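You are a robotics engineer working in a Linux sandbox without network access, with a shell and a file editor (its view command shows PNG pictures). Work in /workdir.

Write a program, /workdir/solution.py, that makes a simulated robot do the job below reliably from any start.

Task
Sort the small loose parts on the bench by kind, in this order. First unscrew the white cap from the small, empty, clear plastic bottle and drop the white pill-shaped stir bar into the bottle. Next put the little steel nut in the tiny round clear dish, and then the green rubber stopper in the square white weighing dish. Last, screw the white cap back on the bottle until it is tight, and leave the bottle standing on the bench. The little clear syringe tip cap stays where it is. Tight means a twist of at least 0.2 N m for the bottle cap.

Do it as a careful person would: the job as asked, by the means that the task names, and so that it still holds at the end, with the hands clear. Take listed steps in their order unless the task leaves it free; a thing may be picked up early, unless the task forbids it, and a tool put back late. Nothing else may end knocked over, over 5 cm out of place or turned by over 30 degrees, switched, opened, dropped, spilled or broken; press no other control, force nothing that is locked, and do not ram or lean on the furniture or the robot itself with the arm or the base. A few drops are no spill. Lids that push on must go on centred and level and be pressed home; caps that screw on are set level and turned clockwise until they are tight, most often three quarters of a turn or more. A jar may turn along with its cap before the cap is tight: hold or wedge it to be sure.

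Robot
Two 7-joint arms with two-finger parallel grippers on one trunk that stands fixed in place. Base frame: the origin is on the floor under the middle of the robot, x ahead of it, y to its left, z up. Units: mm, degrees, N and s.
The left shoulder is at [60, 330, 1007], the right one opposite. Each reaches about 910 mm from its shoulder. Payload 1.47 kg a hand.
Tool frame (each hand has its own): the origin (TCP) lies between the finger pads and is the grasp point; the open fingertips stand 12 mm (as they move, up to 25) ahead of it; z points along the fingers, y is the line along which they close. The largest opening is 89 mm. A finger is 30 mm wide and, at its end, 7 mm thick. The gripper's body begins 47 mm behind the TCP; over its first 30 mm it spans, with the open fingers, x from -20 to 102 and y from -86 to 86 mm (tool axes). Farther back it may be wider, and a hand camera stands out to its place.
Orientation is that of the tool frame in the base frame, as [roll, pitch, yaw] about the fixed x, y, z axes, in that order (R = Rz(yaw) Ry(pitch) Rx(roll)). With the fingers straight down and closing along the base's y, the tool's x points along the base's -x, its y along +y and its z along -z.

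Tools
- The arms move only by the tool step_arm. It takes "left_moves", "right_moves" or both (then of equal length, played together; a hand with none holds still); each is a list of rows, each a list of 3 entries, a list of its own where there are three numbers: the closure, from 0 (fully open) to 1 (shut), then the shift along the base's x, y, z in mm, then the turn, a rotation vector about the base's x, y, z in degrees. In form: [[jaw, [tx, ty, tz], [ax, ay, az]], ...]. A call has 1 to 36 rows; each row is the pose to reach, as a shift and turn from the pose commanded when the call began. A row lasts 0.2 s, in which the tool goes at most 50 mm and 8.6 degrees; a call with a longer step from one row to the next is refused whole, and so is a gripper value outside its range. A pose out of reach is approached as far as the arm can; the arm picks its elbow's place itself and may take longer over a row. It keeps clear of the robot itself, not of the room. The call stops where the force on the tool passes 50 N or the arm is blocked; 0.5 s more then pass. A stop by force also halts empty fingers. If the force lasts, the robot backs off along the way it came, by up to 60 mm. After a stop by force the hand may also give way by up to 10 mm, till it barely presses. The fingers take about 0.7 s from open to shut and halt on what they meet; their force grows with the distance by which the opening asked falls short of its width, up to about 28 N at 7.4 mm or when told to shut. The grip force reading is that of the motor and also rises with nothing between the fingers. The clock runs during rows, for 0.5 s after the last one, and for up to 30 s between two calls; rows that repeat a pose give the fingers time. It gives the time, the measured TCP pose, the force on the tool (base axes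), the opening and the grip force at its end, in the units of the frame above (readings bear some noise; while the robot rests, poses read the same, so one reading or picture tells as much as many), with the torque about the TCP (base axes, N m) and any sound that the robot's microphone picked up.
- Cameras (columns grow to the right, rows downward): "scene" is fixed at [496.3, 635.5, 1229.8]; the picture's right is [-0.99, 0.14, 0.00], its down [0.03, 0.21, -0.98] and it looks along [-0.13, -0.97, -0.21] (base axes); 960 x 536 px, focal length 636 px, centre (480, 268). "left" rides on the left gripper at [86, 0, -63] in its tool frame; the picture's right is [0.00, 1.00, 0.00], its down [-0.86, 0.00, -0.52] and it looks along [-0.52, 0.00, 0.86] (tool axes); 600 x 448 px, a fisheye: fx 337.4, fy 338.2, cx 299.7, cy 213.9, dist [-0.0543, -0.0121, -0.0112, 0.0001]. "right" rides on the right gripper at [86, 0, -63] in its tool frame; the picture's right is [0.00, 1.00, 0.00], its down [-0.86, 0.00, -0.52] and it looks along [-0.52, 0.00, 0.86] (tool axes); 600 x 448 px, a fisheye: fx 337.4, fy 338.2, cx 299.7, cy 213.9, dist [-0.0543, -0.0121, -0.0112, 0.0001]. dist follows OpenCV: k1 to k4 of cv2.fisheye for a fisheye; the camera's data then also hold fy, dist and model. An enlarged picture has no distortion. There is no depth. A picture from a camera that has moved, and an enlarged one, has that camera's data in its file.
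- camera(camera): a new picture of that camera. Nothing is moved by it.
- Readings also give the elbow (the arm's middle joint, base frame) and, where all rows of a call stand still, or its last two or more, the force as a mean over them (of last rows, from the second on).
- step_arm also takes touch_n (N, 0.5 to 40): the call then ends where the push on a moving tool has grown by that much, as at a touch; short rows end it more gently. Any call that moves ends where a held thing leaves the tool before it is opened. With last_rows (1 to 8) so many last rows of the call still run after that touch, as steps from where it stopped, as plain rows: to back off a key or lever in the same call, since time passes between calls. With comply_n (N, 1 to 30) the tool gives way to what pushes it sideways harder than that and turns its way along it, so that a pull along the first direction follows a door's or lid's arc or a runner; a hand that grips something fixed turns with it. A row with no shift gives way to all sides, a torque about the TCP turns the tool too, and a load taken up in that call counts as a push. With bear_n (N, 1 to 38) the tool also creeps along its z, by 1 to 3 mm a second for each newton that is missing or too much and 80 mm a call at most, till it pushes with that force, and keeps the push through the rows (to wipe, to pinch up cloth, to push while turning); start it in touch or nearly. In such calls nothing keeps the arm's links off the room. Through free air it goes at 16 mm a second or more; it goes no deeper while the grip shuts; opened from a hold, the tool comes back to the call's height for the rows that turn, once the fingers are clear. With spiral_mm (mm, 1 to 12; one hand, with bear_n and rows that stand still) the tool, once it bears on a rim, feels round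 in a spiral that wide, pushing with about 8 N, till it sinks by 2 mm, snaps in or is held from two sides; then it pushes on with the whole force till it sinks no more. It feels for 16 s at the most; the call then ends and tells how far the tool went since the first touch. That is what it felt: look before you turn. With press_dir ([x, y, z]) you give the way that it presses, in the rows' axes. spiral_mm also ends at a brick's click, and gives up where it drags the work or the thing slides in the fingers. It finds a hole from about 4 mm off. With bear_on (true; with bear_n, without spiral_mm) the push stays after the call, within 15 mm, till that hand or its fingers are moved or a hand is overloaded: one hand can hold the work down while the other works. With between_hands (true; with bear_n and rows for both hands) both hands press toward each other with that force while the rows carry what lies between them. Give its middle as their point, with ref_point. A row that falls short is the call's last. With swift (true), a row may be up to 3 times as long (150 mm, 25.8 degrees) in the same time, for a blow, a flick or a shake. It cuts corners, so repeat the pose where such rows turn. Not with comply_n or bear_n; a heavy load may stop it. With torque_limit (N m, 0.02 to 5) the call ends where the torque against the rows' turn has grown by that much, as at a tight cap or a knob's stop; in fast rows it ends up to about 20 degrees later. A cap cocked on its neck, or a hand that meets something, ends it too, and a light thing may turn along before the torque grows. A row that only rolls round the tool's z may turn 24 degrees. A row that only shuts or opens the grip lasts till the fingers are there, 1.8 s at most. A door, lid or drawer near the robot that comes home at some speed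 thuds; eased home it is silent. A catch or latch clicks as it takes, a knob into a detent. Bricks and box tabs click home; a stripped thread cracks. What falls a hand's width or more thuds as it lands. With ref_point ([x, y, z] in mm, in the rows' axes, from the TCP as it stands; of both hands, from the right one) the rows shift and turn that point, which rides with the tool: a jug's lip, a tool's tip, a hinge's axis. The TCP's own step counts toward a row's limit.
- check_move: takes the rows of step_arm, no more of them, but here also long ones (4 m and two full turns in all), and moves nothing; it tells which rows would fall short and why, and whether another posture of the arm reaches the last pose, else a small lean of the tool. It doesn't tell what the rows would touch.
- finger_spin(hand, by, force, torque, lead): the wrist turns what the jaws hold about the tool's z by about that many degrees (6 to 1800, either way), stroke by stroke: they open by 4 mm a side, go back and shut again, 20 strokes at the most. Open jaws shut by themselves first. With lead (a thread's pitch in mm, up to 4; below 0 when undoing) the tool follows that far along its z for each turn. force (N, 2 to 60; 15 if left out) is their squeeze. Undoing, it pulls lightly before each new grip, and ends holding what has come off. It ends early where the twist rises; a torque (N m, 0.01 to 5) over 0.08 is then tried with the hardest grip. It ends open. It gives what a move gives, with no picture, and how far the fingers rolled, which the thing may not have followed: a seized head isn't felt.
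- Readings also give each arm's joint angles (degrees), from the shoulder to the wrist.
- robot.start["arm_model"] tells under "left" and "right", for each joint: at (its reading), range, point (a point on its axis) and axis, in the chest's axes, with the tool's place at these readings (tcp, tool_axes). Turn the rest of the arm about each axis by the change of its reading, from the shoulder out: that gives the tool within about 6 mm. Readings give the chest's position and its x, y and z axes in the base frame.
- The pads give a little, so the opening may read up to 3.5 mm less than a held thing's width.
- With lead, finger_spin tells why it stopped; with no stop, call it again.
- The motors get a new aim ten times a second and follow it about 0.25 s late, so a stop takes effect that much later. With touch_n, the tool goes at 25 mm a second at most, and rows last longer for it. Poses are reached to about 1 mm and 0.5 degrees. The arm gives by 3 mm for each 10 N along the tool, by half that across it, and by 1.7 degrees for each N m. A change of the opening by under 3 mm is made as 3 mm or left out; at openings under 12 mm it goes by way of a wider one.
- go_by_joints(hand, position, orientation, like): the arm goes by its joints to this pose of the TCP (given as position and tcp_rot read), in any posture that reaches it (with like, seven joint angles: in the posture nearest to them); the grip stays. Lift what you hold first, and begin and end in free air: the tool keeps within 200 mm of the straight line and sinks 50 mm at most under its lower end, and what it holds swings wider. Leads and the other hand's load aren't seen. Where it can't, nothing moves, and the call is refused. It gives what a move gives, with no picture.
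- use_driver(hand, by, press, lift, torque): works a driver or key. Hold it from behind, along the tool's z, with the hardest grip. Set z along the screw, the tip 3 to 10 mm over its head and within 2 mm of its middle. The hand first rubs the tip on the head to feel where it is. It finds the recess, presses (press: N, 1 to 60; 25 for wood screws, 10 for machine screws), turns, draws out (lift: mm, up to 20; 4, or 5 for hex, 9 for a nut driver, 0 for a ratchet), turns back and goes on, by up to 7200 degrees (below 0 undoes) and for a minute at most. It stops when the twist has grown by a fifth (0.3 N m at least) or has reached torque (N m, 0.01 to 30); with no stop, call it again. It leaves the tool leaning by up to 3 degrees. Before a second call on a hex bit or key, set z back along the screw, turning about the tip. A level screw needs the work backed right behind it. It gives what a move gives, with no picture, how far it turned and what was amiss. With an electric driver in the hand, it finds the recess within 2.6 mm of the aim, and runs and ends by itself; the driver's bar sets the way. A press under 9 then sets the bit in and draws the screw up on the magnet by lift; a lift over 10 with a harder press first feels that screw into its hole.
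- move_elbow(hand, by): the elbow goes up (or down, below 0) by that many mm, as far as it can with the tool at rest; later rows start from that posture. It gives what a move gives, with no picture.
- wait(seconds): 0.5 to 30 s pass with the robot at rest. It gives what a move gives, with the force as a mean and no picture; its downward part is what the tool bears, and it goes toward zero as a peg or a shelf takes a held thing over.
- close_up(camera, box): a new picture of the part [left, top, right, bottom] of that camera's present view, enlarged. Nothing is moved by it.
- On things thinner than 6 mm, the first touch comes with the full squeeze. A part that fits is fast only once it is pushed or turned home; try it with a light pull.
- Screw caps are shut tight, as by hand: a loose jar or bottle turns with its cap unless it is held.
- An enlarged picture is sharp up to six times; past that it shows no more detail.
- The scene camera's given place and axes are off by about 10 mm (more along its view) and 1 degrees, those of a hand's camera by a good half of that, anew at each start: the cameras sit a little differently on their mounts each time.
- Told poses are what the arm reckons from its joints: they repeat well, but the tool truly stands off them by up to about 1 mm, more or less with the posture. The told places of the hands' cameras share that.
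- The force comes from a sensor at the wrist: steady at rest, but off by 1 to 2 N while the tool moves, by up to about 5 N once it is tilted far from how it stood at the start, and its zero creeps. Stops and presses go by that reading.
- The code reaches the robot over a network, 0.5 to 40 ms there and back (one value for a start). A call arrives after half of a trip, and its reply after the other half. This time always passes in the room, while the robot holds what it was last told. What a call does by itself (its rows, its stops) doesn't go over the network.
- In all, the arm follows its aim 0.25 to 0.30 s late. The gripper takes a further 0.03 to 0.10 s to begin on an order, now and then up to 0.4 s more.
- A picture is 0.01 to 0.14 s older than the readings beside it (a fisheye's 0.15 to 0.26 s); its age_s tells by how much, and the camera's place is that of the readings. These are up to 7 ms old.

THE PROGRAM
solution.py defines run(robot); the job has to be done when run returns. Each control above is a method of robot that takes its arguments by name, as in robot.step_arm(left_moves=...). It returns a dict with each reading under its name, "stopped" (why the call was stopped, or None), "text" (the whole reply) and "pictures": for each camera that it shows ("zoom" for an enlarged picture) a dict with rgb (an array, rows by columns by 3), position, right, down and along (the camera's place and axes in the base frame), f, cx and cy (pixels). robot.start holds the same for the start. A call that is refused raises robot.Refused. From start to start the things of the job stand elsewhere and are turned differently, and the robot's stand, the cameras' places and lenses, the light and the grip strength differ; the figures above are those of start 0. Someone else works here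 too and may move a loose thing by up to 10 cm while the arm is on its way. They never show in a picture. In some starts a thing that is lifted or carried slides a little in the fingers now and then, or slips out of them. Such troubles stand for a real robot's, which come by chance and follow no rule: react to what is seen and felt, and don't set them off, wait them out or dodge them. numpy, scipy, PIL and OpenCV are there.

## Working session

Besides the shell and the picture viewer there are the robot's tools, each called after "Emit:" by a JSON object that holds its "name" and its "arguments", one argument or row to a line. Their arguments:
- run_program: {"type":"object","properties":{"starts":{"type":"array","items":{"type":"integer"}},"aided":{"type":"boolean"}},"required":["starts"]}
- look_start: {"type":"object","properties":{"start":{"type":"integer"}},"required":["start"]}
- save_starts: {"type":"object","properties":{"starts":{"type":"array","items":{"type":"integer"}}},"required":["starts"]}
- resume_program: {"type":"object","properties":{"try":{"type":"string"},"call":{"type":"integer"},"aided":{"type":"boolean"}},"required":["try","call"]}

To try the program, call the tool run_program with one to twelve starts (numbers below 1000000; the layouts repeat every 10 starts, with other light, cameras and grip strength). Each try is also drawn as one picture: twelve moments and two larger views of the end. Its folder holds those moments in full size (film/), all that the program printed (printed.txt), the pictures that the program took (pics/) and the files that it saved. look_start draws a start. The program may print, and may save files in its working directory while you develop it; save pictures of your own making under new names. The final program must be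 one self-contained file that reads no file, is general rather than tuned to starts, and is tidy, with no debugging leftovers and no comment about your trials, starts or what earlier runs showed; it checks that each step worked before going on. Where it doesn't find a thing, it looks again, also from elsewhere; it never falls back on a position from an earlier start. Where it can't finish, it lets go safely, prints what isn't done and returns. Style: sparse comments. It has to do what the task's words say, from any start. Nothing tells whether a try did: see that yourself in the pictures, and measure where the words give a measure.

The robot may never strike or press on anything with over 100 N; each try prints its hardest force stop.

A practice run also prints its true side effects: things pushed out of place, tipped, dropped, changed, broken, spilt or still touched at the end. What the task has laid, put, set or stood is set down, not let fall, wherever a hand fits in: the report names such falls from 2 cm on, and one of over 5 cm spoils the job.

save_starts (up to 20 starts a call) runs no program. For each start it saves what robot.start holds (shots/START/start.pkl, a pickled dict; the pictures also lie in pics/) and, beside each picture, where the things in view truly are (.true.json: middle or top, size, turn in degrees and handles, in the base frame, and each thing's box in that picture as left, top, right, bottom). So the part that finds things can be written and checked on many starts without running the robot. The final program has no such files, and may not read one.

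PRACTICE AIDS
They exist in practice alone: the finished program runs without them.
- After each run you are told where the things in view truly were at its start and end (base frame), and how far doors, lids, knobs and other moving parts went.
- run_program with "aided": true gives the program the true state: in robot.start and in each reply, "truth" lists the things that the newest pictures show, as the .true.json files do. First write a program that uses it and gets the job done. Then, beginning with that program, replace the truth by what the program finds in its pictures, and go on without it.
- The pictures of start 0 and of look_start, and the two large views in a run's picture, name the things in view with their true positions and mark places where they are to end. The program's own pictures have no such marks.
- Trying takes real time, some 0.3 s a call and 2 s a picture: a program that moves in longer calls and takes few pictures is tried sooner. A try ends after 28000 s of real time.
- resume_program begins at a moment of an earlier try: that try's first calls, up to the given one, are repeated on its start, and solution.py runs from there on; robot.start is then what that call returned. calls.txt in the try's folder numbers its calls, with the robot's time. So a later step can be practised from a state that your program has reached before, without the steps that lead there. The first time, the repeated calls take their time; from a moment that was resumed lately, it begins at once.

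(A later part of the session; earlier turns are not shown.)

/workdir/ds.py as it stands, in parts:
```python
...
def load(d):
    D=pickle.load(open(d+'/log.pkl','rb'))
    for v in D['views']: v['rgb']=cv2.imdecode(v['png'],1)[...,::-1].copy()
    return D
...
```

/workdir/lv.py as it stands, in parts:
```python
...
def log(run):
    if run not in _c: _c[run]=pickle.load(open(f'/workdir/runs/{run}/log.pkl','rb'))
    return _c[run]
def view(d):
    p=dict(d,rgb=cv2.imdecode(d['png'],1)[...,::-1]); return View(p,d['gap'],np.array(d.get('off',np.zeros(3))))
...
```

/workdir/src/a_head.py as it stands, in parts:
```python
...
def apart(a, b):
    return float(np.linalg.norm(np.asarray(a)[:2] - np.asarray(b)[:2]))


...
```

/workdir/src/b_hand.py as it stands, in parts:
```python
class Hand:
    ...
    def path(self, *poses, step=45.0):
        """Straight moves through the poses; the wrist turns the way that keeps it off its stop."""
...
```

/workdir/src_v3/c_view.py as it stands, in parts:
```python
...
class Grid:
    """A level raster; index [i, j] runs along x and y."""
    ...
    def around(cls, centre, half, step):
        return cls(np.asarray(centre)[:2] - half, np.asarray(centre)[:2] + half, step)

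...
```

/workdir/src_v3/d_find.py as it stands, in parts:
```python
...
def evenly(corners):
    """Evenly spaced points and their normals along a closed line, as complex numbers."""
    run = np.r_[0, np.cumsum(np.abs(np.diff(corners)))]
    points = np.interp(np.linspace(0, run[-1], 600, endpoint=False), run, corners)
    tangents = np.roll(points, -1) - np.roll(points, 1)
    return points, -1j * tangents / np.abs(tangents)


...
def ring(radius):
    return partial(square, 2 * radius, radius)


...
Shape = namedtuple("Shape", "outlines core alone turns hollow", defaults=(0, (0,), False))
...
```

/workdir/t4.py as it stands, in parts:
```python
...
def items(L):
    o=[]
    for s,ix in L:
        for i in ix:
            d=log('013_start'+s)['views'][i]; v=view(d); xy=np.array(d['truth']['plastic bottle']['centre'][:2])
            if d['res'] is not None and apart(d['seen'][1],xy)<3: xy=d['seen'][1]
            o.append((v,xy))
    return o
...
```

```bash
cd /workdir && cat src/c_view.py src/d_find.py src/e_map.py
```

```text
def fingertip(gap):
    """How far the fingertips stand ahead of the TCP."""
    return float(np.interp(gap, [0, 10, 20, 33, 50, 70, 89], [24.3, 25.2, 25.2, 24.8, 22.8, 18.5, 12.2]))


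class Grid:
    """A level raster; index [i, j] runs along x and y."""

    def __init__(self, low, high, step):
        self.low, self.step = np.asarray(low, float), step
        self.shape = tuple(int(n) + 1 for n in (np.asarray(high) - self.low) / step)
        self.centre = (self.low + high) / 2

    @classmethod
    def around(cls, centre, half, step):
        return cls(np.asarray(centre)[:2] - half, np.asarray(centre)[:2] + half, step)

    def place(self, index):
        return self.low + self.step * np.asarray(index, float)

    def index(self, xy):
        return (np.asarray(xy)[..., :2] - self.low) / self.step

    def points(self):
        return self.place(np.moveaxis(np.indices(self.shape), 0, -1))


class View:
    """An enlarged picture of a hand's camera, with the hand's pose; `offset` corrects the camera's told place."""

    def __init__(self, picture, gap, offset):
        self.rgb, self.focal = np.asarray(picture["rgb"], np.float32), picture["f"]
        camera = np.column_stack([picture["right"], picture["down"], picture["along"]])
        self.lens = np.array([[self.focal, 0, picture["cx"]], [0, self.focal, picture["cy"]], [0, 0, 1]]) @ camera.T
        self.gap, self.offset = gap, offset
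        self.axes = camera @ CAMERA_AXES.T
        self.position = picture["position"] - self.axes @ CAMERA_PLACE

    @property
    def eye(self):
        return self.position + self.axes @ (CAMERA_PLACE + self.offset)

    def project(self, points):
        q = (np.asarray(points) - self.eye) @ self.lens.T
        return q[..., :2] / np.maximum(q[..., 2:], 1e-6)

    def project_tool(self, points):
        return self.project(self.position + np.asarray(points) @ self.axes.T)

    def clear(self):
        """1 where the picture is not taken up by the hand's own fingers."""
        mask = np.ones(self.rgb.shape[:2], np.float32)
        tip, inner = fingertip(self.gap), self.gap / 2 - 1.2
        for side in (-1, 1):
            for outer, front, back in ((inner + 9.5, tip + 1.2, tip - 12), (inner + 16, tip - 9, -25), (95, tip - 45, -45)):
                corners = [[x, side * y, z] for x in (-16.5, 16.5) for y in (inner, outer) for z in (front, back)]
                outline = np.clip(self.project_tool(corners), -5000, 5000).astype(np.int32)
                cv2.fillConvexPoly(mask, cv2.convexHull(outline), 0)
        return mask

    def bench_colour(self):
        pixels = self.rgb[::6, ::6].reshape(-1, 3)
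        tone = pixels.mean(1)
        return np.median(pixels[tone >= np.percentile(tone, 65)], axis=0)

    def onto(self, image, grid, height):
        """The image as it falls on the level plane `height` over the bench."""
        corner = at(grid.low, BENCH + height) - self.eye
        warp = self.lens @ np.column_stack([[0, grid.step, 0], [grid.step, 0, 0], corner])
        return cv2.warpPerspective(image, warp, grid.shape[::-1], flags=cv2.INTER_LINEAR | cv2.WARP_INVERSE_MAP)

    def flatten(self, grid, height):
        """Colours on that plane, and where they are valid."""
        pixels = grid.step * self.focal / np.linalg.norm(at(grid.centre, BENCH + height) - self.eye)
        image = cv2.GaussianBlur(self.rgb, (0, 0), 0.4 * pixels) if pixels > 1.2 else self.rgb
        return self.onto(image, grid, height), self.onto(self.clear(), grid, height) > 0.99


def camera_offset(views):
    """Where the camera really sits against its told place (tool axes), from the outline of the open fingers."""
    brightest = np.max([cv2.GaussianBlur(v.rgb.mean(2), (0, 0), 1.3) for v in views], axis=0) + 8
    view = views[0]
    tip, inner = fingertip(view.gap), view.gap / 2
    edges = [([15, inner + 3, tip], [15, inner + 6, tip], [1, 0, 1]),
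             ([15, inner + 7, tip - 2], [15, inner + 7, tip - 9], [0, 1, 0]),
             ([11, inner, tip - 1], [-10, inner, tip - 1], [0, -1, 0]),
             ([-14, inner, tip - 5], [-14, inner, tip - 14], [-1, -1, 0])]
    points = np.concatenate([np.linspace(a, b, 6) * [1, side, 1] for a, b, _ in edges for side in (-1, 1)])
    outward = np.concatenate([np.tile(n, (6, 1)) * [1, side, 1] for _, _, n in edges for side in (-1, 1)])
    outward = 0.4 * outward / np.linalg.norm(outward, axis=1, keepdims=True)

    def contrast(offsets):
        pixels = [view.project_tool(points + k * outward + view.offset - offsets[:, None]) for k in (1, -1)]
        bright, dark = [ndimage.map_coordinates(brightest, [p[..., 1], p[..., 0]], order=1, mode="nearest") for p in pixels]
        return np.tanh(2 * (bright - dark) / (bright + dark)).mean(1)

    sight = np.array([[0.66, 0, 0.75], [0, 1, 0], [-0.75, 0, 0.66]])
    best = np.zeros(3)
    for span, count in ((18, 61), (1.2, 13), (0.3, 7)):
        across, along = np.linspace(-span, span, count), np.linspace(-span, span, 13) * (1 if span > 5 else 3)
        offsets = best + np.stack(np.meshgrid(across, across, along), -1).reshape(-1, 3) @ sight
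        scores = contrast(offsets)
        best = offsets[np.argmax(scores)]
    return best


NORMALS = np.exp(1j * np.radians(np.arange(1, 362, 2.0)))


def evenly(corners):
    """Evenly spaced points and their normals along a closed line, as complex numbers."""
    run = np.r_[0, np.cumsum(np.abs(np.diff(corners)))]
    points = np.interp(np.linspace(0, run[-1], 600, endpoint=False), run, corners)
    tangents = np.roll(points, -1) - np.roll(points, 1)
    return points, -1j * tangents / np.abs(tangents)


def square(side, radius, _slope=0):
    return evenly((np.sign(NORMALS.real) + 1j * np.sign(NORMALS.imag)) * (side / 2 - radius) + radius * NORMALS)


def ring(radius):
    return partial(square, 2 * radius, radius)


def roller(length, radius, slope):
    """The outline of a cylinder lying along x, seen along a ray that shifts by `slope` for each unit of height."""
    across, upward = NORMALS.imag, (NORMALS * np.conj(slope)).real
    return evenly(np.sign(NORMALS.real) * length / 2 + radius * (1j * across + slope * upward) / np.hypot(across, upward))


# outlines: (height over the bench, outline, weight); core: radius of the plain middle, dark if hollow;
# alone: radius of the bare bench around it.
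Shape = namedtuple("Shape", "outlines core alone turns hollow", defaults=(0, (0,), False))
SHAPES = {
    ("capped", "upright"): Shape([(111.5, ring(16.4), 1.0), (90.5, ring(16.5), 0.4), (64, ring(30.4), 0.7)], 12),
    ("bottle", "upright"): Shape([(110, ring(10.5), 1.0), (84, ring(12), 0.5), (64, ring(30.4), 1.0), (66, ring(27.7), 0.6)], 8),
    ("cap", "upright"): Shape([(20.5, ring(16.3), 1.0), (0, ring(16.5), 0.4)], 12),
    ("cap", "inverted"): Shape([(21, ring(16.3), 0.6), (21, ring(12.4), 1.0), (0, ring(16.5), 0.3)], 10, hollow=True),
    ("cap", "lying"): Shape([(16.5, partial(roller, 21, 16.4), 1.0)], 8, 28, range(0, 180, 5)),
    ("bar", "lying"): Shape([(4, partial(roller, 18.3, 4.1), 1.0)], 3, 15, range(0, 180, 10)),
    ("nut", "upright"): Shape([(4, ring(5.8), 1.0), (5, ring(2.7), 0.5)], 2.2, 12),
    ("dish", "upright"): Shape([(7, ring(21.3), 1.0), (1, ring(21), 0.7)], 16),
    ("tray", "upright"): Shape([(26, partial(square, 74, 12), 1.0)], 30, 0, range(0, 90, 4)),
}
Sighting = namedtuple("Sighting", "score xy turn pose", defaults=(0.0, "upright"))


def edges_of(image, valid, step):
    """Sharp edges of any contrast, as complex numbers with twice the angle of their normal."""
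    sigma = max(0.8, 0.35 / step)
    detail = cv2.GaussianBlur(image, (0, 0), sigma) - cv2.GaussianBlur(image, (0, 0), 4 * sigma)
    gradient = cv2.Sobel(detail, -1, 0, 1, scale=sigma / 8) + 1j * cv2.Sobel(detail, -1, 1, 0, scale=sigma / 8)
    valid = ndimage.binary_erosion(valid, iterations=int(4 * sigma), border_value=1)
    energy = (np.abs(gradient) ** 2).mean(2).astype(np.float32) * valid
    grain = max(0.06, np.percentile(energy[valid], 35) * 5) if valid.any() else 1.0
    field = (gradient ** 2).mean(2) * valid / (0.6 * energy + 0.6 * cv2.GaussianBlur(energy, (0, 0), 3 * sigma) + grain)
    return field.astype(np.complex64), energy / grain


def stamp(points, values, step, blur):
    half = int(np.abs(points).max() / step + 3 * blur + 2)
    kernel = np.zeros((2 * half + 1,) * 2, np.float32)
    np.add.at(kernel, (np.rint(points.real / step).astype(int) + half, np.rint(points.imag / step).astype(int) + half), values / len(points))
    return cv2.GaussianBlur(kernel, (0, 0), blur)


def correlate(image, kernel):
    return cv2.filter2D(np.ascontiguousarray(image, np.float32), -1, kernel, borderType=cv2.BORDER_CONSTANT)


def tint(colours, bench):
    relative = (colours + 5) / (bench + 5)
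    return np.ptp(relative, axis=-1) / relative.max(-1)


def paleness(grey, grid):
    """Steel always shows a dark face somewhere; clear plastic does not."""
    darkest = ndimage.minimum_filter(cv2.GaussianBlur(grey, (0, 0), 0.7 / grid.step), int(13 / grid.step))
    return 2 * np.maximum(0, darkest - 0.53)


def misfit(view, grid, kind, shape, image, valid, energy):
    """How far each place's colours and surroundings speak against the thing."""
    bench = view.bench_colour()
    core = cv2.blur(image, (int(1.6 * shape.core / grid.step) | 1,) * 2)
    tone = core.mean(2) / bench.mean()
    doubt = 3 * np.maximum(0, tint(core, bench) - (0.3 if kind == "nut" or shape.hollow else 0.14))
    doubt += 1 - cv2.blur(valid.astype(np.float32), (int(2 * shape.core / grid.step) | 1,) * 2)
    if kind == "nut":
        doubt += paleness(image.mean(2) / bench.mean(), grid)
    else:
        doubt += 2 * np.maximum(0, tone - 0.6 if shape.hollow else 0.55 - tone)
    if shape.alone:
        around = stamp(shape.alone * NORMALS, 1, grid.step, 1 / grid.step)
        seen = np.maximum(correlate(valid, around), 0.1)
        outside = np.maximum(correlate(image.mean(2) * valid, around) / seen / bench.mean(), 0.01)
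        doubt += 0.6 * correlate(energy > 8, around) / seen + 2 * np.maximum(0, 0.6 - outside)
        doubt += 2 * np.maximum(0, tone / outside - 0.7 if kind == "nut" else 0.8 - tone / outside)
    return doubt


def sightings(view, centre, half, step, kind, tumbled=True):
    """The places in a square where the thing fits the picture best, in its usual pose or in any."""
    grid = Grid.around(centre, half, 1.6 * step if kind == "tray" else step)
    if kind == "stopper":
        return green_sightings(view, grid)
    usual, *others = [pose for name, pose in SHAPES if name == kind]
    found, odd = outline_sightings(view, grid, kind, usual), []
    if tumbled:
        odd = specks(view, grid) if kind == "nut" else [s for pose in others for s in outline_sightings(view, grid, kind, pose)]
    found += [o for o in odd if not any(apart(o.xy, s.xy) < 9 and s.score > 0.75 * o.score for s in found)]
    return sorted(found, key=lambda s: -s.score)[:8]


def peaks(score, grid):
    return np.argwhere((score == ndimage.maximum_filter(score, int(16 / grid.step))) & (score > 0.15))


def outline_sightings(view, grid, kind, pose):
    shape, ray = SHAPES[kind, pose], at(grid.centre, BENCH) - view.eye
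    planes = {height: view.flatten(grid, height) for height, _, _ in shape.outlines}
    edges = {height: edges_of(*plane, grid.step) for height, plane in planes.items()}
    blur = max(0.7, 0.4 / grid.step)
    best, turns = np.full(grid.shape, -1, np.float32), np.zeros(grid.shape)
    for angle in shape.turns:
        spin, score = np.exp(1j * np.radians(angle)), 0
        for height, outline, weight in shape.outlines:
            points, normals = outline(complex(*ray[:2]) / ray[2] / spin)
            for part in (np.real, np.imag):
                kernel = stamp(points * spin, part((normals * spin) ** 2), grid.step, blur)
                score += weight * correlate(part(edges[height][0]), kernel)
        turns[score > best] = angle
        best = np.maximum(best, score)
    top = shape.outlines[0][0]
    best = best / sum(max(0, weight) for _, _, weight in shape.outlines) - misfit(view, grid, kind, shape, *planes[top], edges[top][1])
    return [Sighting(float(best[i, j]), grid.place((i, j)), turns[i, j], pose) for i, j in peaks(best, grid)]


def specks(view, grid):
    """Small dark spots that stand alone on the bench: the nut, also when it stands on its edge."""
    (image, valid), bench = view.flatten(grid, 4), view.bench_colour()
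    grey, half = image.mean(2) / bench.mean(), int(13 / grid.step)
    ends = [np.rint(half * unit(angle)).astype(int) for angle in range(0, 180, 15)]
    lines = [cv2.line(np.zeros((2 * half + 1,) * 2, np.uint8), half - end, half + end, 1) for end in ends]
    ground = np.min([cv2.morphologyEx(grey, cv2.MORPH_CLOSE, line) for line in lines], axis=0)
    score = 1.5 * cv2.GaussianBlur((1 - grey / np.maximum(ground, 0.05)) * valid, (0, 0), 2.5 / grid.step)
    around = stamp(13 * NORMALS, 1, grid.step, 1 / grid.step)
    outside, squared = (correlate(grey ** k * valid, around) / np.maximum(correlate(valid, around), 0.1) for k in (1, 2))
    score -= 2 * np.maximum(0, 0.6 - outside) + 1.5 * np.maximum(0, np.sqrt(np.abs(squared - outside ** 2)) - 0.08)
    score -= paleness(grey, grid) + 3 * np.maximum(0, tint(cv2.blur(image, (half // 2,) * 2), bench) - 0.3)
    score -= 1 - cv2.blur(valid.astype(np.float32), (half, half))
    return [Sighting(0.55 * float(np.tanh(2.8 * score[i, j])), grid.place((i, j))) for i, j in peaks(score, grid)]


def green_sightings(view, grid):
    """Fits the stopper, on either end or on its side, to each green patch."""
    red, green, blue = np.moveaxis(cv2.GaussianBlur(view.rgb, (0, 0), 1) / view.bench_colour(), -1, 0)
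    mask = (green - np.maximum(red, blue) > 0.2 * green + 0.02).astype(np.float32)
    labels, _ = ndimage.label(view.onto(mask, grid, 20) > 0.5)
    valid = view.onto(view.clear(), grid, 20) > 0.5
    poses = [("upright", 0, UP, 18), ("inverted", 0, -UP, 18)]
    poses += [("lying", a, at(0.98 * unit(a), 0.17), 11) for a in range(0, 360, 15)]
    found = []
    for label in np.flatnonzero(np.bincount(labels.ravel())[1:] * grid.step ** 2 > 250) + 1:
        patch = labels == label
        middle, fits = grid.place(ndimage.center_of_mass(patch)), []
        for pose, angle, axis, height in poses:
            across = np.linalg.svd(axis[None])[2][1:]
            circle = np.array([unit(a) for a in range(0, 360, 20)]) @ across
            xy = middle
            for _ in range(3):
                drawn = np.zeros(grid.shape, np.uint8)
                for part in (((18, 13.3), (6, 13.3)), ((6, 10.5), (-18, 8.3))):
                    rays = np.concatenate([at(xy, BENCH + height) + axis * h + circle * r for h, r in part]) - view.eye
                    outline = grid.index(view.eye + rays * (BENCH + 20 - view.eye[2]) / rays[:, 2:])
                    cv2.fillConvexPoly(drawn, cv2.convexHull(np.rint(8 * outline[:, ::-1]).astype(np.int32)), 1, shift=3)
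                drawn &= valid
                if drawn.any():
                    xy = xy + middle - grid.place(np.argwhere(drawn).mean(0))
            overlap = (drawn & patch).sum() / (drawn | patch).sum()
            fits.append(Sighting(overlap - 0.25 + 0.02 * (pose == "upright"), xy, angle, pose))
        found.append(max(fits, key=lambda s: s.score))
    return sorted(found, key=lambda s: -s.score)


def leads_in(views, kind, clutter, tumbled=True):
    """The likeliest places on the bench; a place counts by its two best pictures."""
    sighted = [s for view in views for s in sightings(view, view.eye, 250, 0.7, kind, tumbled) if clutter.doubt(s.xy, kind) < 0.3]
    rest, joined = sorted(sighted, key=lambda s: -s.score), []
    while rest:
        near = [np.linalg.norm(s.xy - rest[0].xy) < 9 for s in rest]
        group = [s for s, close in zip(rest, near) if close]
        rest = [s for s, close in zip(rest, near) if not close]
        joined.append(group[0]._replace(score=sum(s.score for s in group[:2]) / 2, xy=np.mean([s.xy for s in group[:3]], axis=0)))
    return sorted(joined, key=lambda s: -s.score)[:4]


def has_changed(before, after, xy):
    """Whether something new lies on the floor of the bottle at that place."""
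    grid = Grid.around(xy, 32, 0.4)
    old, new = (cv2.GaussianBlur(view.flatten(grid, 8)[0].mean(2) / view.bench_colour().mean(), (0, 0), 1) for view in (before, after))
    change = np.maximum(new - ndimage.maximum_filter(old, 7), ndimage.minimum_filter(old, 7) - new)
    floor = np.linalg.norm(grid.points() - xy, axis=2) < 30
    return (change[floor] > 0.03).sum() * grid.step ** 2 > 20


def cover(view):
    """1 where the picture shows something other than the bare bench."""
    bench, smooth = view.bench_colour(), cv2.GaussianBlur(view.rgb, (0, 0), 1)
    energy = edges_of(view.rgb, view.clear() > 0, 1.0)[1]
    marks = (smooth.mean(2) < 0.55 * bench.mean()) | (tint(smooth, bench) > 0.13) | (energy > 6)
    marks = cv2.morphologyEx(marks.astype(np.uint8), cv2.MORPH_CLOSE, np.ones((9, 9), np.uint8))
    holes, _ = ndimage.label(marks == 0)
    marks |= (np.bincount(holes.ravel()) < (0.14 * view.focal) ** 2)[holes]
    return cv2.dilate(marks, np.ones((5, 5), np.uint8)).astype(np.float32)


class Clutter:
    """What else stands on the bench, as the space that looks covered in every picture."""

    STEP, LEVELS = 4.0, 45

    def __init__(self, views):
        self.grid = grid = Grid([300, -600], [900, 620], self.STEP)
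        x = grid.points()[..., 0]
        masks = [(view, cover(view), view.clear()) for view in views]

        def votes(height, front):
            seen, covered = np.zeros(grid.shape), np.zeros(grid.shape)
            for view, marks, clear in masks:
                behind = view.eye[0] + (x - view.eye[0]) * (view.eye[2] - BENCH) / (view.eye[2] - BENCH - height)
                visible = (view.onto(clear, grid, height) > 0.99) & (behind > front)
                seen += visible
                covered += visible & (view.onto(marks, grid, height) > 0.3)
            return seen, covered

        seen, covered = votes(0, 0)
        border = (covered.sum(1) > 0.55 * seen.sum(1)) & (x[:, 0] < 530)
        self.front = x[border, 0].max(initial=390)
        standing, self.height = x > self.front + 8, np.zeros(grid.shape)
        for height in np.arange(12, 136, 8.0):
            seen, covered = votes(height, self.front + 6)
            standing &= covered == seen
            self.height[standing] = height + 4
        thin = (self.height > 0) & ~ndimage.binary_opening(self.height > 0, np.ones((1, 4)))
        seams = ndimage.binary_dilation(thin.sum(0) > 15)[None] & thin
        self.height = ndimage.grey_closing(np.where(seams, 0, self.height), 5)
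        self.height = np.minimum(self.height, np.maximum(ndimage.grey_opening(self.height, 4), 28))  # what is narrow is not tall
        self.distance = None

    def doubt(self, xy, kind):
        """How far it speaks against a sighting that it lies off the bench or inside the clutter."""
        bare = self.grid.points()[self.height == 0]
        depth = np.linalg.norm(bare - xy, axis=1).min()
        return (xy[0] < self.front - 8) + 0.02 * max(0, depth - 1.3 * BULK[kind][0][0] - 14)

    def forget(self, xy, radius):
        self.height[np.linalg.norm(self.grid.points() - xy, axis=2) < radius] = 0
        self.distance = None

    def room(self, points):
        """Distance from each point to the clutter."""
        if self.distance is None:
            self.distance = ndimage.distance_transform_edt(self.height[..., None] <= self.STEP * np.arange(self.LEVELS), self.STEP)
        index = np.concatenate([self.grid.index(points), (points[..., 2:] - BENCH) / self.STEP], axis=-1)
        return ndimage.map_coordinates(self.distance, np.moveaxis(index, -1, 0), order=1, mode="nearest")
```

View /workdir/v/araw.png

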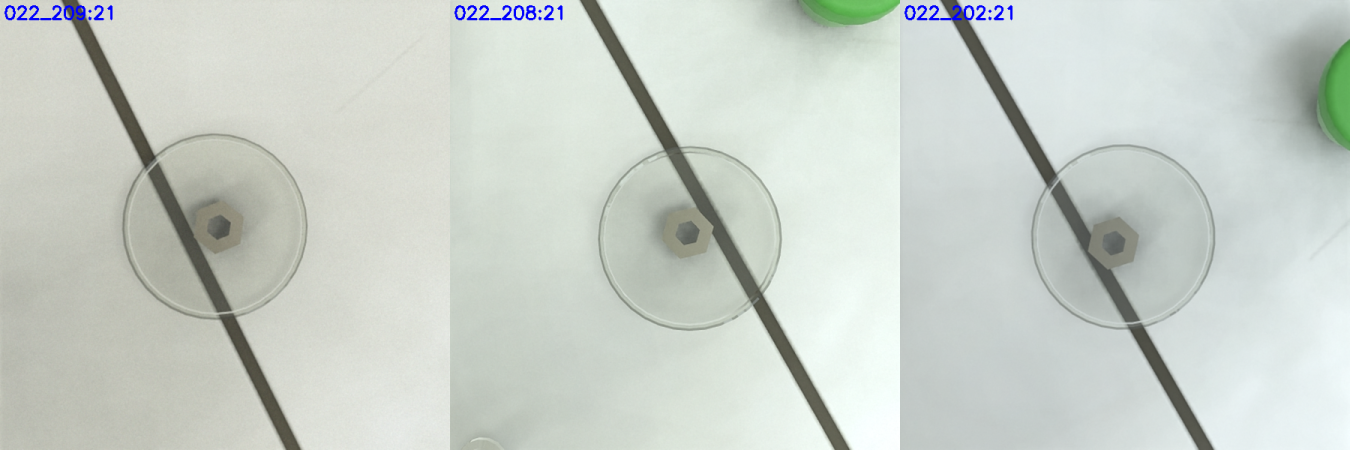

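```bash
cd /workdir && nproc && cat > t17.py <<'EOF'
import sys,glob,os,pickle
from lv import *
import lv
from multiprocessing import Pool
ns=lv.ns
def hexagon(flats,_s=0):
    c=flats/np.sqrt(3)*np.exp(1j*np.radians(np.arange(0,361,60))); return evenly(c)
V={'ring':Shape([(4, ring(5.8), 1.0), (5, ring(2.7), 0.5)], 2.2, 12),
   'hex10':Shape([(4, partial(hexagon,10.4), 1.0), (5, partial(hexagon,4.8), 0.5)], 2.2, 12, range(0,60,10)),
   'hex11':Shape([(4, partial(hexagon,11), 1.0), (5, partial(hexagon,5.2), 0.5)], 2.2, 12, range(0,60,10)),
   'hex11t':Shape([(5, partial(hexagon,10.6), 1.0), (5, partial(hexagon,5), 0.6)], 2.2, 12, range(0,60,10))}
def work(run):
    out=[]
    try: L=log(run)['views']
    except Exception: return out
    for i,d in enumerate(L):
        if d.get('name')!='nut' or d.get('res') is None or 'off' not in d: continue
        v=view(d); xy=np.array(d['seen'][1]); half=d['half']+6; r={}
        for k,s in V.items():
            ns['SHAPES']['nut','upright']=s
            S=ns['outline_sightings'](v,Grid.around(d['exp'],half+20,np.clip(half/220,.4,.6)),'nut','upright')
            r[k]=(max([s.score for s in S if apart(s.xy,xy)<4],default=0),max([s.score for s in S if apart(s.xy,xy)>=9],default=0))
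        out.append((run,i,d['tag'],d['half'],r))
    return out
if __name__=='__main__':
    runs=[os.path.basename(p) for p in sorted(glob.glob('runs/02[012]_*'))]
    with Pool(4) as p: R=[x for o in p.map(work,runs) for x in o]
    for half in sorted({r[3] for r in R}):
        Q=[r for r in R if r[3]==half]; print('half',half,len(Q))
        for k in V:
            t=np.sort([r[4][k][0] for r in Q]); f=np.sort([r[4][k][1] for r in Q])
            print('  ',k,'true',t[:4].round(2),np.median(t).round(2),'false',f[-3:].round(2))
EOF
timeout 550 python3 t17.py
```

```text
2
half 30 34
   ring true [0. 0. 0. 0.] 0.55 false [0 0 0]
   hex10 true [0. 0. 0. 0.] 0.56 false [0 0 0]
   hex11 true [0. 0. 0. 0.] 0.57 false [0 0 0]
   hex11t true [0. 0. 0. 0.] 0.63 false [0 0 0]
half 45 22
   ring true [0.   0.35 0.37 0.41] 0.56 false [0 0 0]
   hex10 true [0.   0.32 0.36 0.39] 0.54 false [0 0 0]
   hex11 true [0.   0.33 0.37 0.43] 0.57 false [0 0 0]
   hex11t true [0.   0.35 0.39 0.42] 0.57 false [0 0 0]
half 60 2
   ring true [0.   0.48] 0.24 false [0 0]
   hex10 true [0.   0.47] 0.24 false [0 0]
   hex11 true [0.   0.49] 0.25 false [0 0]
   hex11t true [0.   0.52] 0.26 false [0 0]
half 110 40
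   ring true [0.   0.   0.   0.18] 0.62 false [0.   0.   0.23]
   hex10 true [0. 0. 0. 0.] 0.6 false [0.   0.   0.19]
   hex11 true [0. 0. 0. 0.] 0.6 false [0.   0.   0.16]
   hex11t true [0. 0. 0. 0.] 0.64 false [0.   0.   0.16]
half 190 3
   ring true [0.35 0.59 0.72] 0.59 false [0.   0.   0.17]
   hex10 true [0.36 0.62 0.66] 0.62 false [0.  0.  0.2]
   hex11 true [0.36 0.55 0.68] 0.55 false [0.   0.   0.17]
   hex11t true [0.35 0.61 0.68] 0.61 false [0.  0.  0.2]
```

```bash
cd /workdir && ./build.sh && awk '{ if (length($0)>120) a++; if (length($0)>130) b++; if (length($0)>140) c++ } END {print a,b,c}' solution.py; python3 - <<'EOF'
import json,glob,numpy as np
for s in range(10):
    T={}
    for f in glob.glob(f'shots/{s}/pics/*.true.json')+glob.glob(f'shots/{s}/*.true.json'):
        j=json.load(open(f)); j=j if isinstance(j,list) else j.get('things',j.get('truth'))
        for t in j: T[t['name']]=t['centre']
    b=np.array(T['plastic bottle'][:2]); print(s,b,np.linalg.norm(b-[60,-330]).round(),np.linalg.norm(b-[60,330]).round())
EOF
python3 -m pyflakes solution.py 2>&1 | head; python3 -m black --version 2>&1 | head -1; cat dg.py; cat build.sh
```

```text
1269 solution.py
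46 19 7
0 [ 449. -271.] 393.0 716.0
1 [ 591. -176.] 553.0 733.0
2 [ 604. -112.] 586.0 701.0
3 [480. -59.] 500.0 572.0
4 [ 548. -162.] 516.0 693.0
5 [635. -88.] 624.0 711.0
6 [ 553. -168.] 519.0 701.0
7 [ 479. -129.] 465.0 621.0
8 [ 494. -125.] 480.0 629.0
9 [ 434. -252.] 382.0 692.0
python3.13: No module named pyflakes
python3.13: No module named black
# digest of traces: dg.py NNN
import sys,glob,re,ast,numpy as np
for r in sorted(sum([glob.glob(f'runs/{a}*') for a in sys.argv[1:]],[])):
    L=open(r+'/trace.txt').read().split('\n'); out=[]; hand={}; last={}; ctx=ctx0=''; call=''; low={}
    for l in L:
        m=re.match(r'    (\d+) t([\d.]+) \w\w (\w) (\[.*?\]) az\S+ ln\S+ g([\d.]+) F(\[.*?\])',l)
        if m:
            hand[m[3]]=(np.array(ast.literal_eval(m[4])),float(m[5])); call=m[1]
            F=np.linalg.norm(ast.literal_eval(m[6]))
            if F>9: out.append(f'   {call} {ctx} force {m[6]}')
            if 'heard' in l and 'drop_bar' not in ctx0: out.append(f'   {call} {ctx} {l[l.index("heard"):][:30]}')
        elif l.startswith('        ~'):
            m=re.match(r'\s+~ (.*?) (\[.*?\]) yaw (\S+) tilt (\S+)',l); p=np.array(ast.literal_eval(m[2]))
            if all(np.linalg.norm(p-h[0])>45 for h in hand.values()) and not (m[1]=='magnetic stir bar' and ctx0 in('drop_bar()','screw_on()','unscrew()') and p[2]>906) and not (m[1] in ('plastic bottle','bottle cap') and p[2]>950 and ctx.startswith('over_b')): out.append(f'   {call} {ctx} MOVED {l.strip()}')
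        elif l.startswith('  #'):
            m=re.search(r'err \[(.*?)\]',l); e=np.linalg.norm([float(x) for x in m[1].split()]) if m else 0
            if ('NONE' in l and 'bar) half 130' not in l) or e>4.5: out.append(l[:110])
            m=re.search(r',(\w+)\) half (\d+).*score (\S+)',l)
            if m: low[m[1]]=min(low.get(m[1],9),float(m[3]))
        elif l.startswith('!!!') or re.match(r'\w*(Error|Failed|Refused)',l): out.append(f'   {call} {l[:120]}')
        elif l and not l.startswith((' ','real')):
            ctx=l
            if l.startswith(('unscrew','drop_bar','put','screw_on')): ctx0=l
        if l.startswith('survey') and not hand.get('x'): ctx0=l
    print('==',r[5:],'calls',call,' '.join(f'{k}{v:.2f}'.replace('0.','.') for k,v in low.items())); 
    n=int(sys.argv[0] and 14)
    print('\n'.join(out[:n]+([f'   ... {len(out)-n} more'] if len(out)>n else []))) if out else 0
#!/bin/bash
cd /workdir; cat src/{a_head,b_hand,c_view,d_find,e_map,f_plan,g_job}.py > solution.py
[ "$1" = dev ] && cat src/z_debug.py >> solution.py
[ -n "$2" ] && echo "_FAULT.update($2)" >> solution.py
python3 -c "exec(open('solution.py').read())"; wc -l solution.py
```

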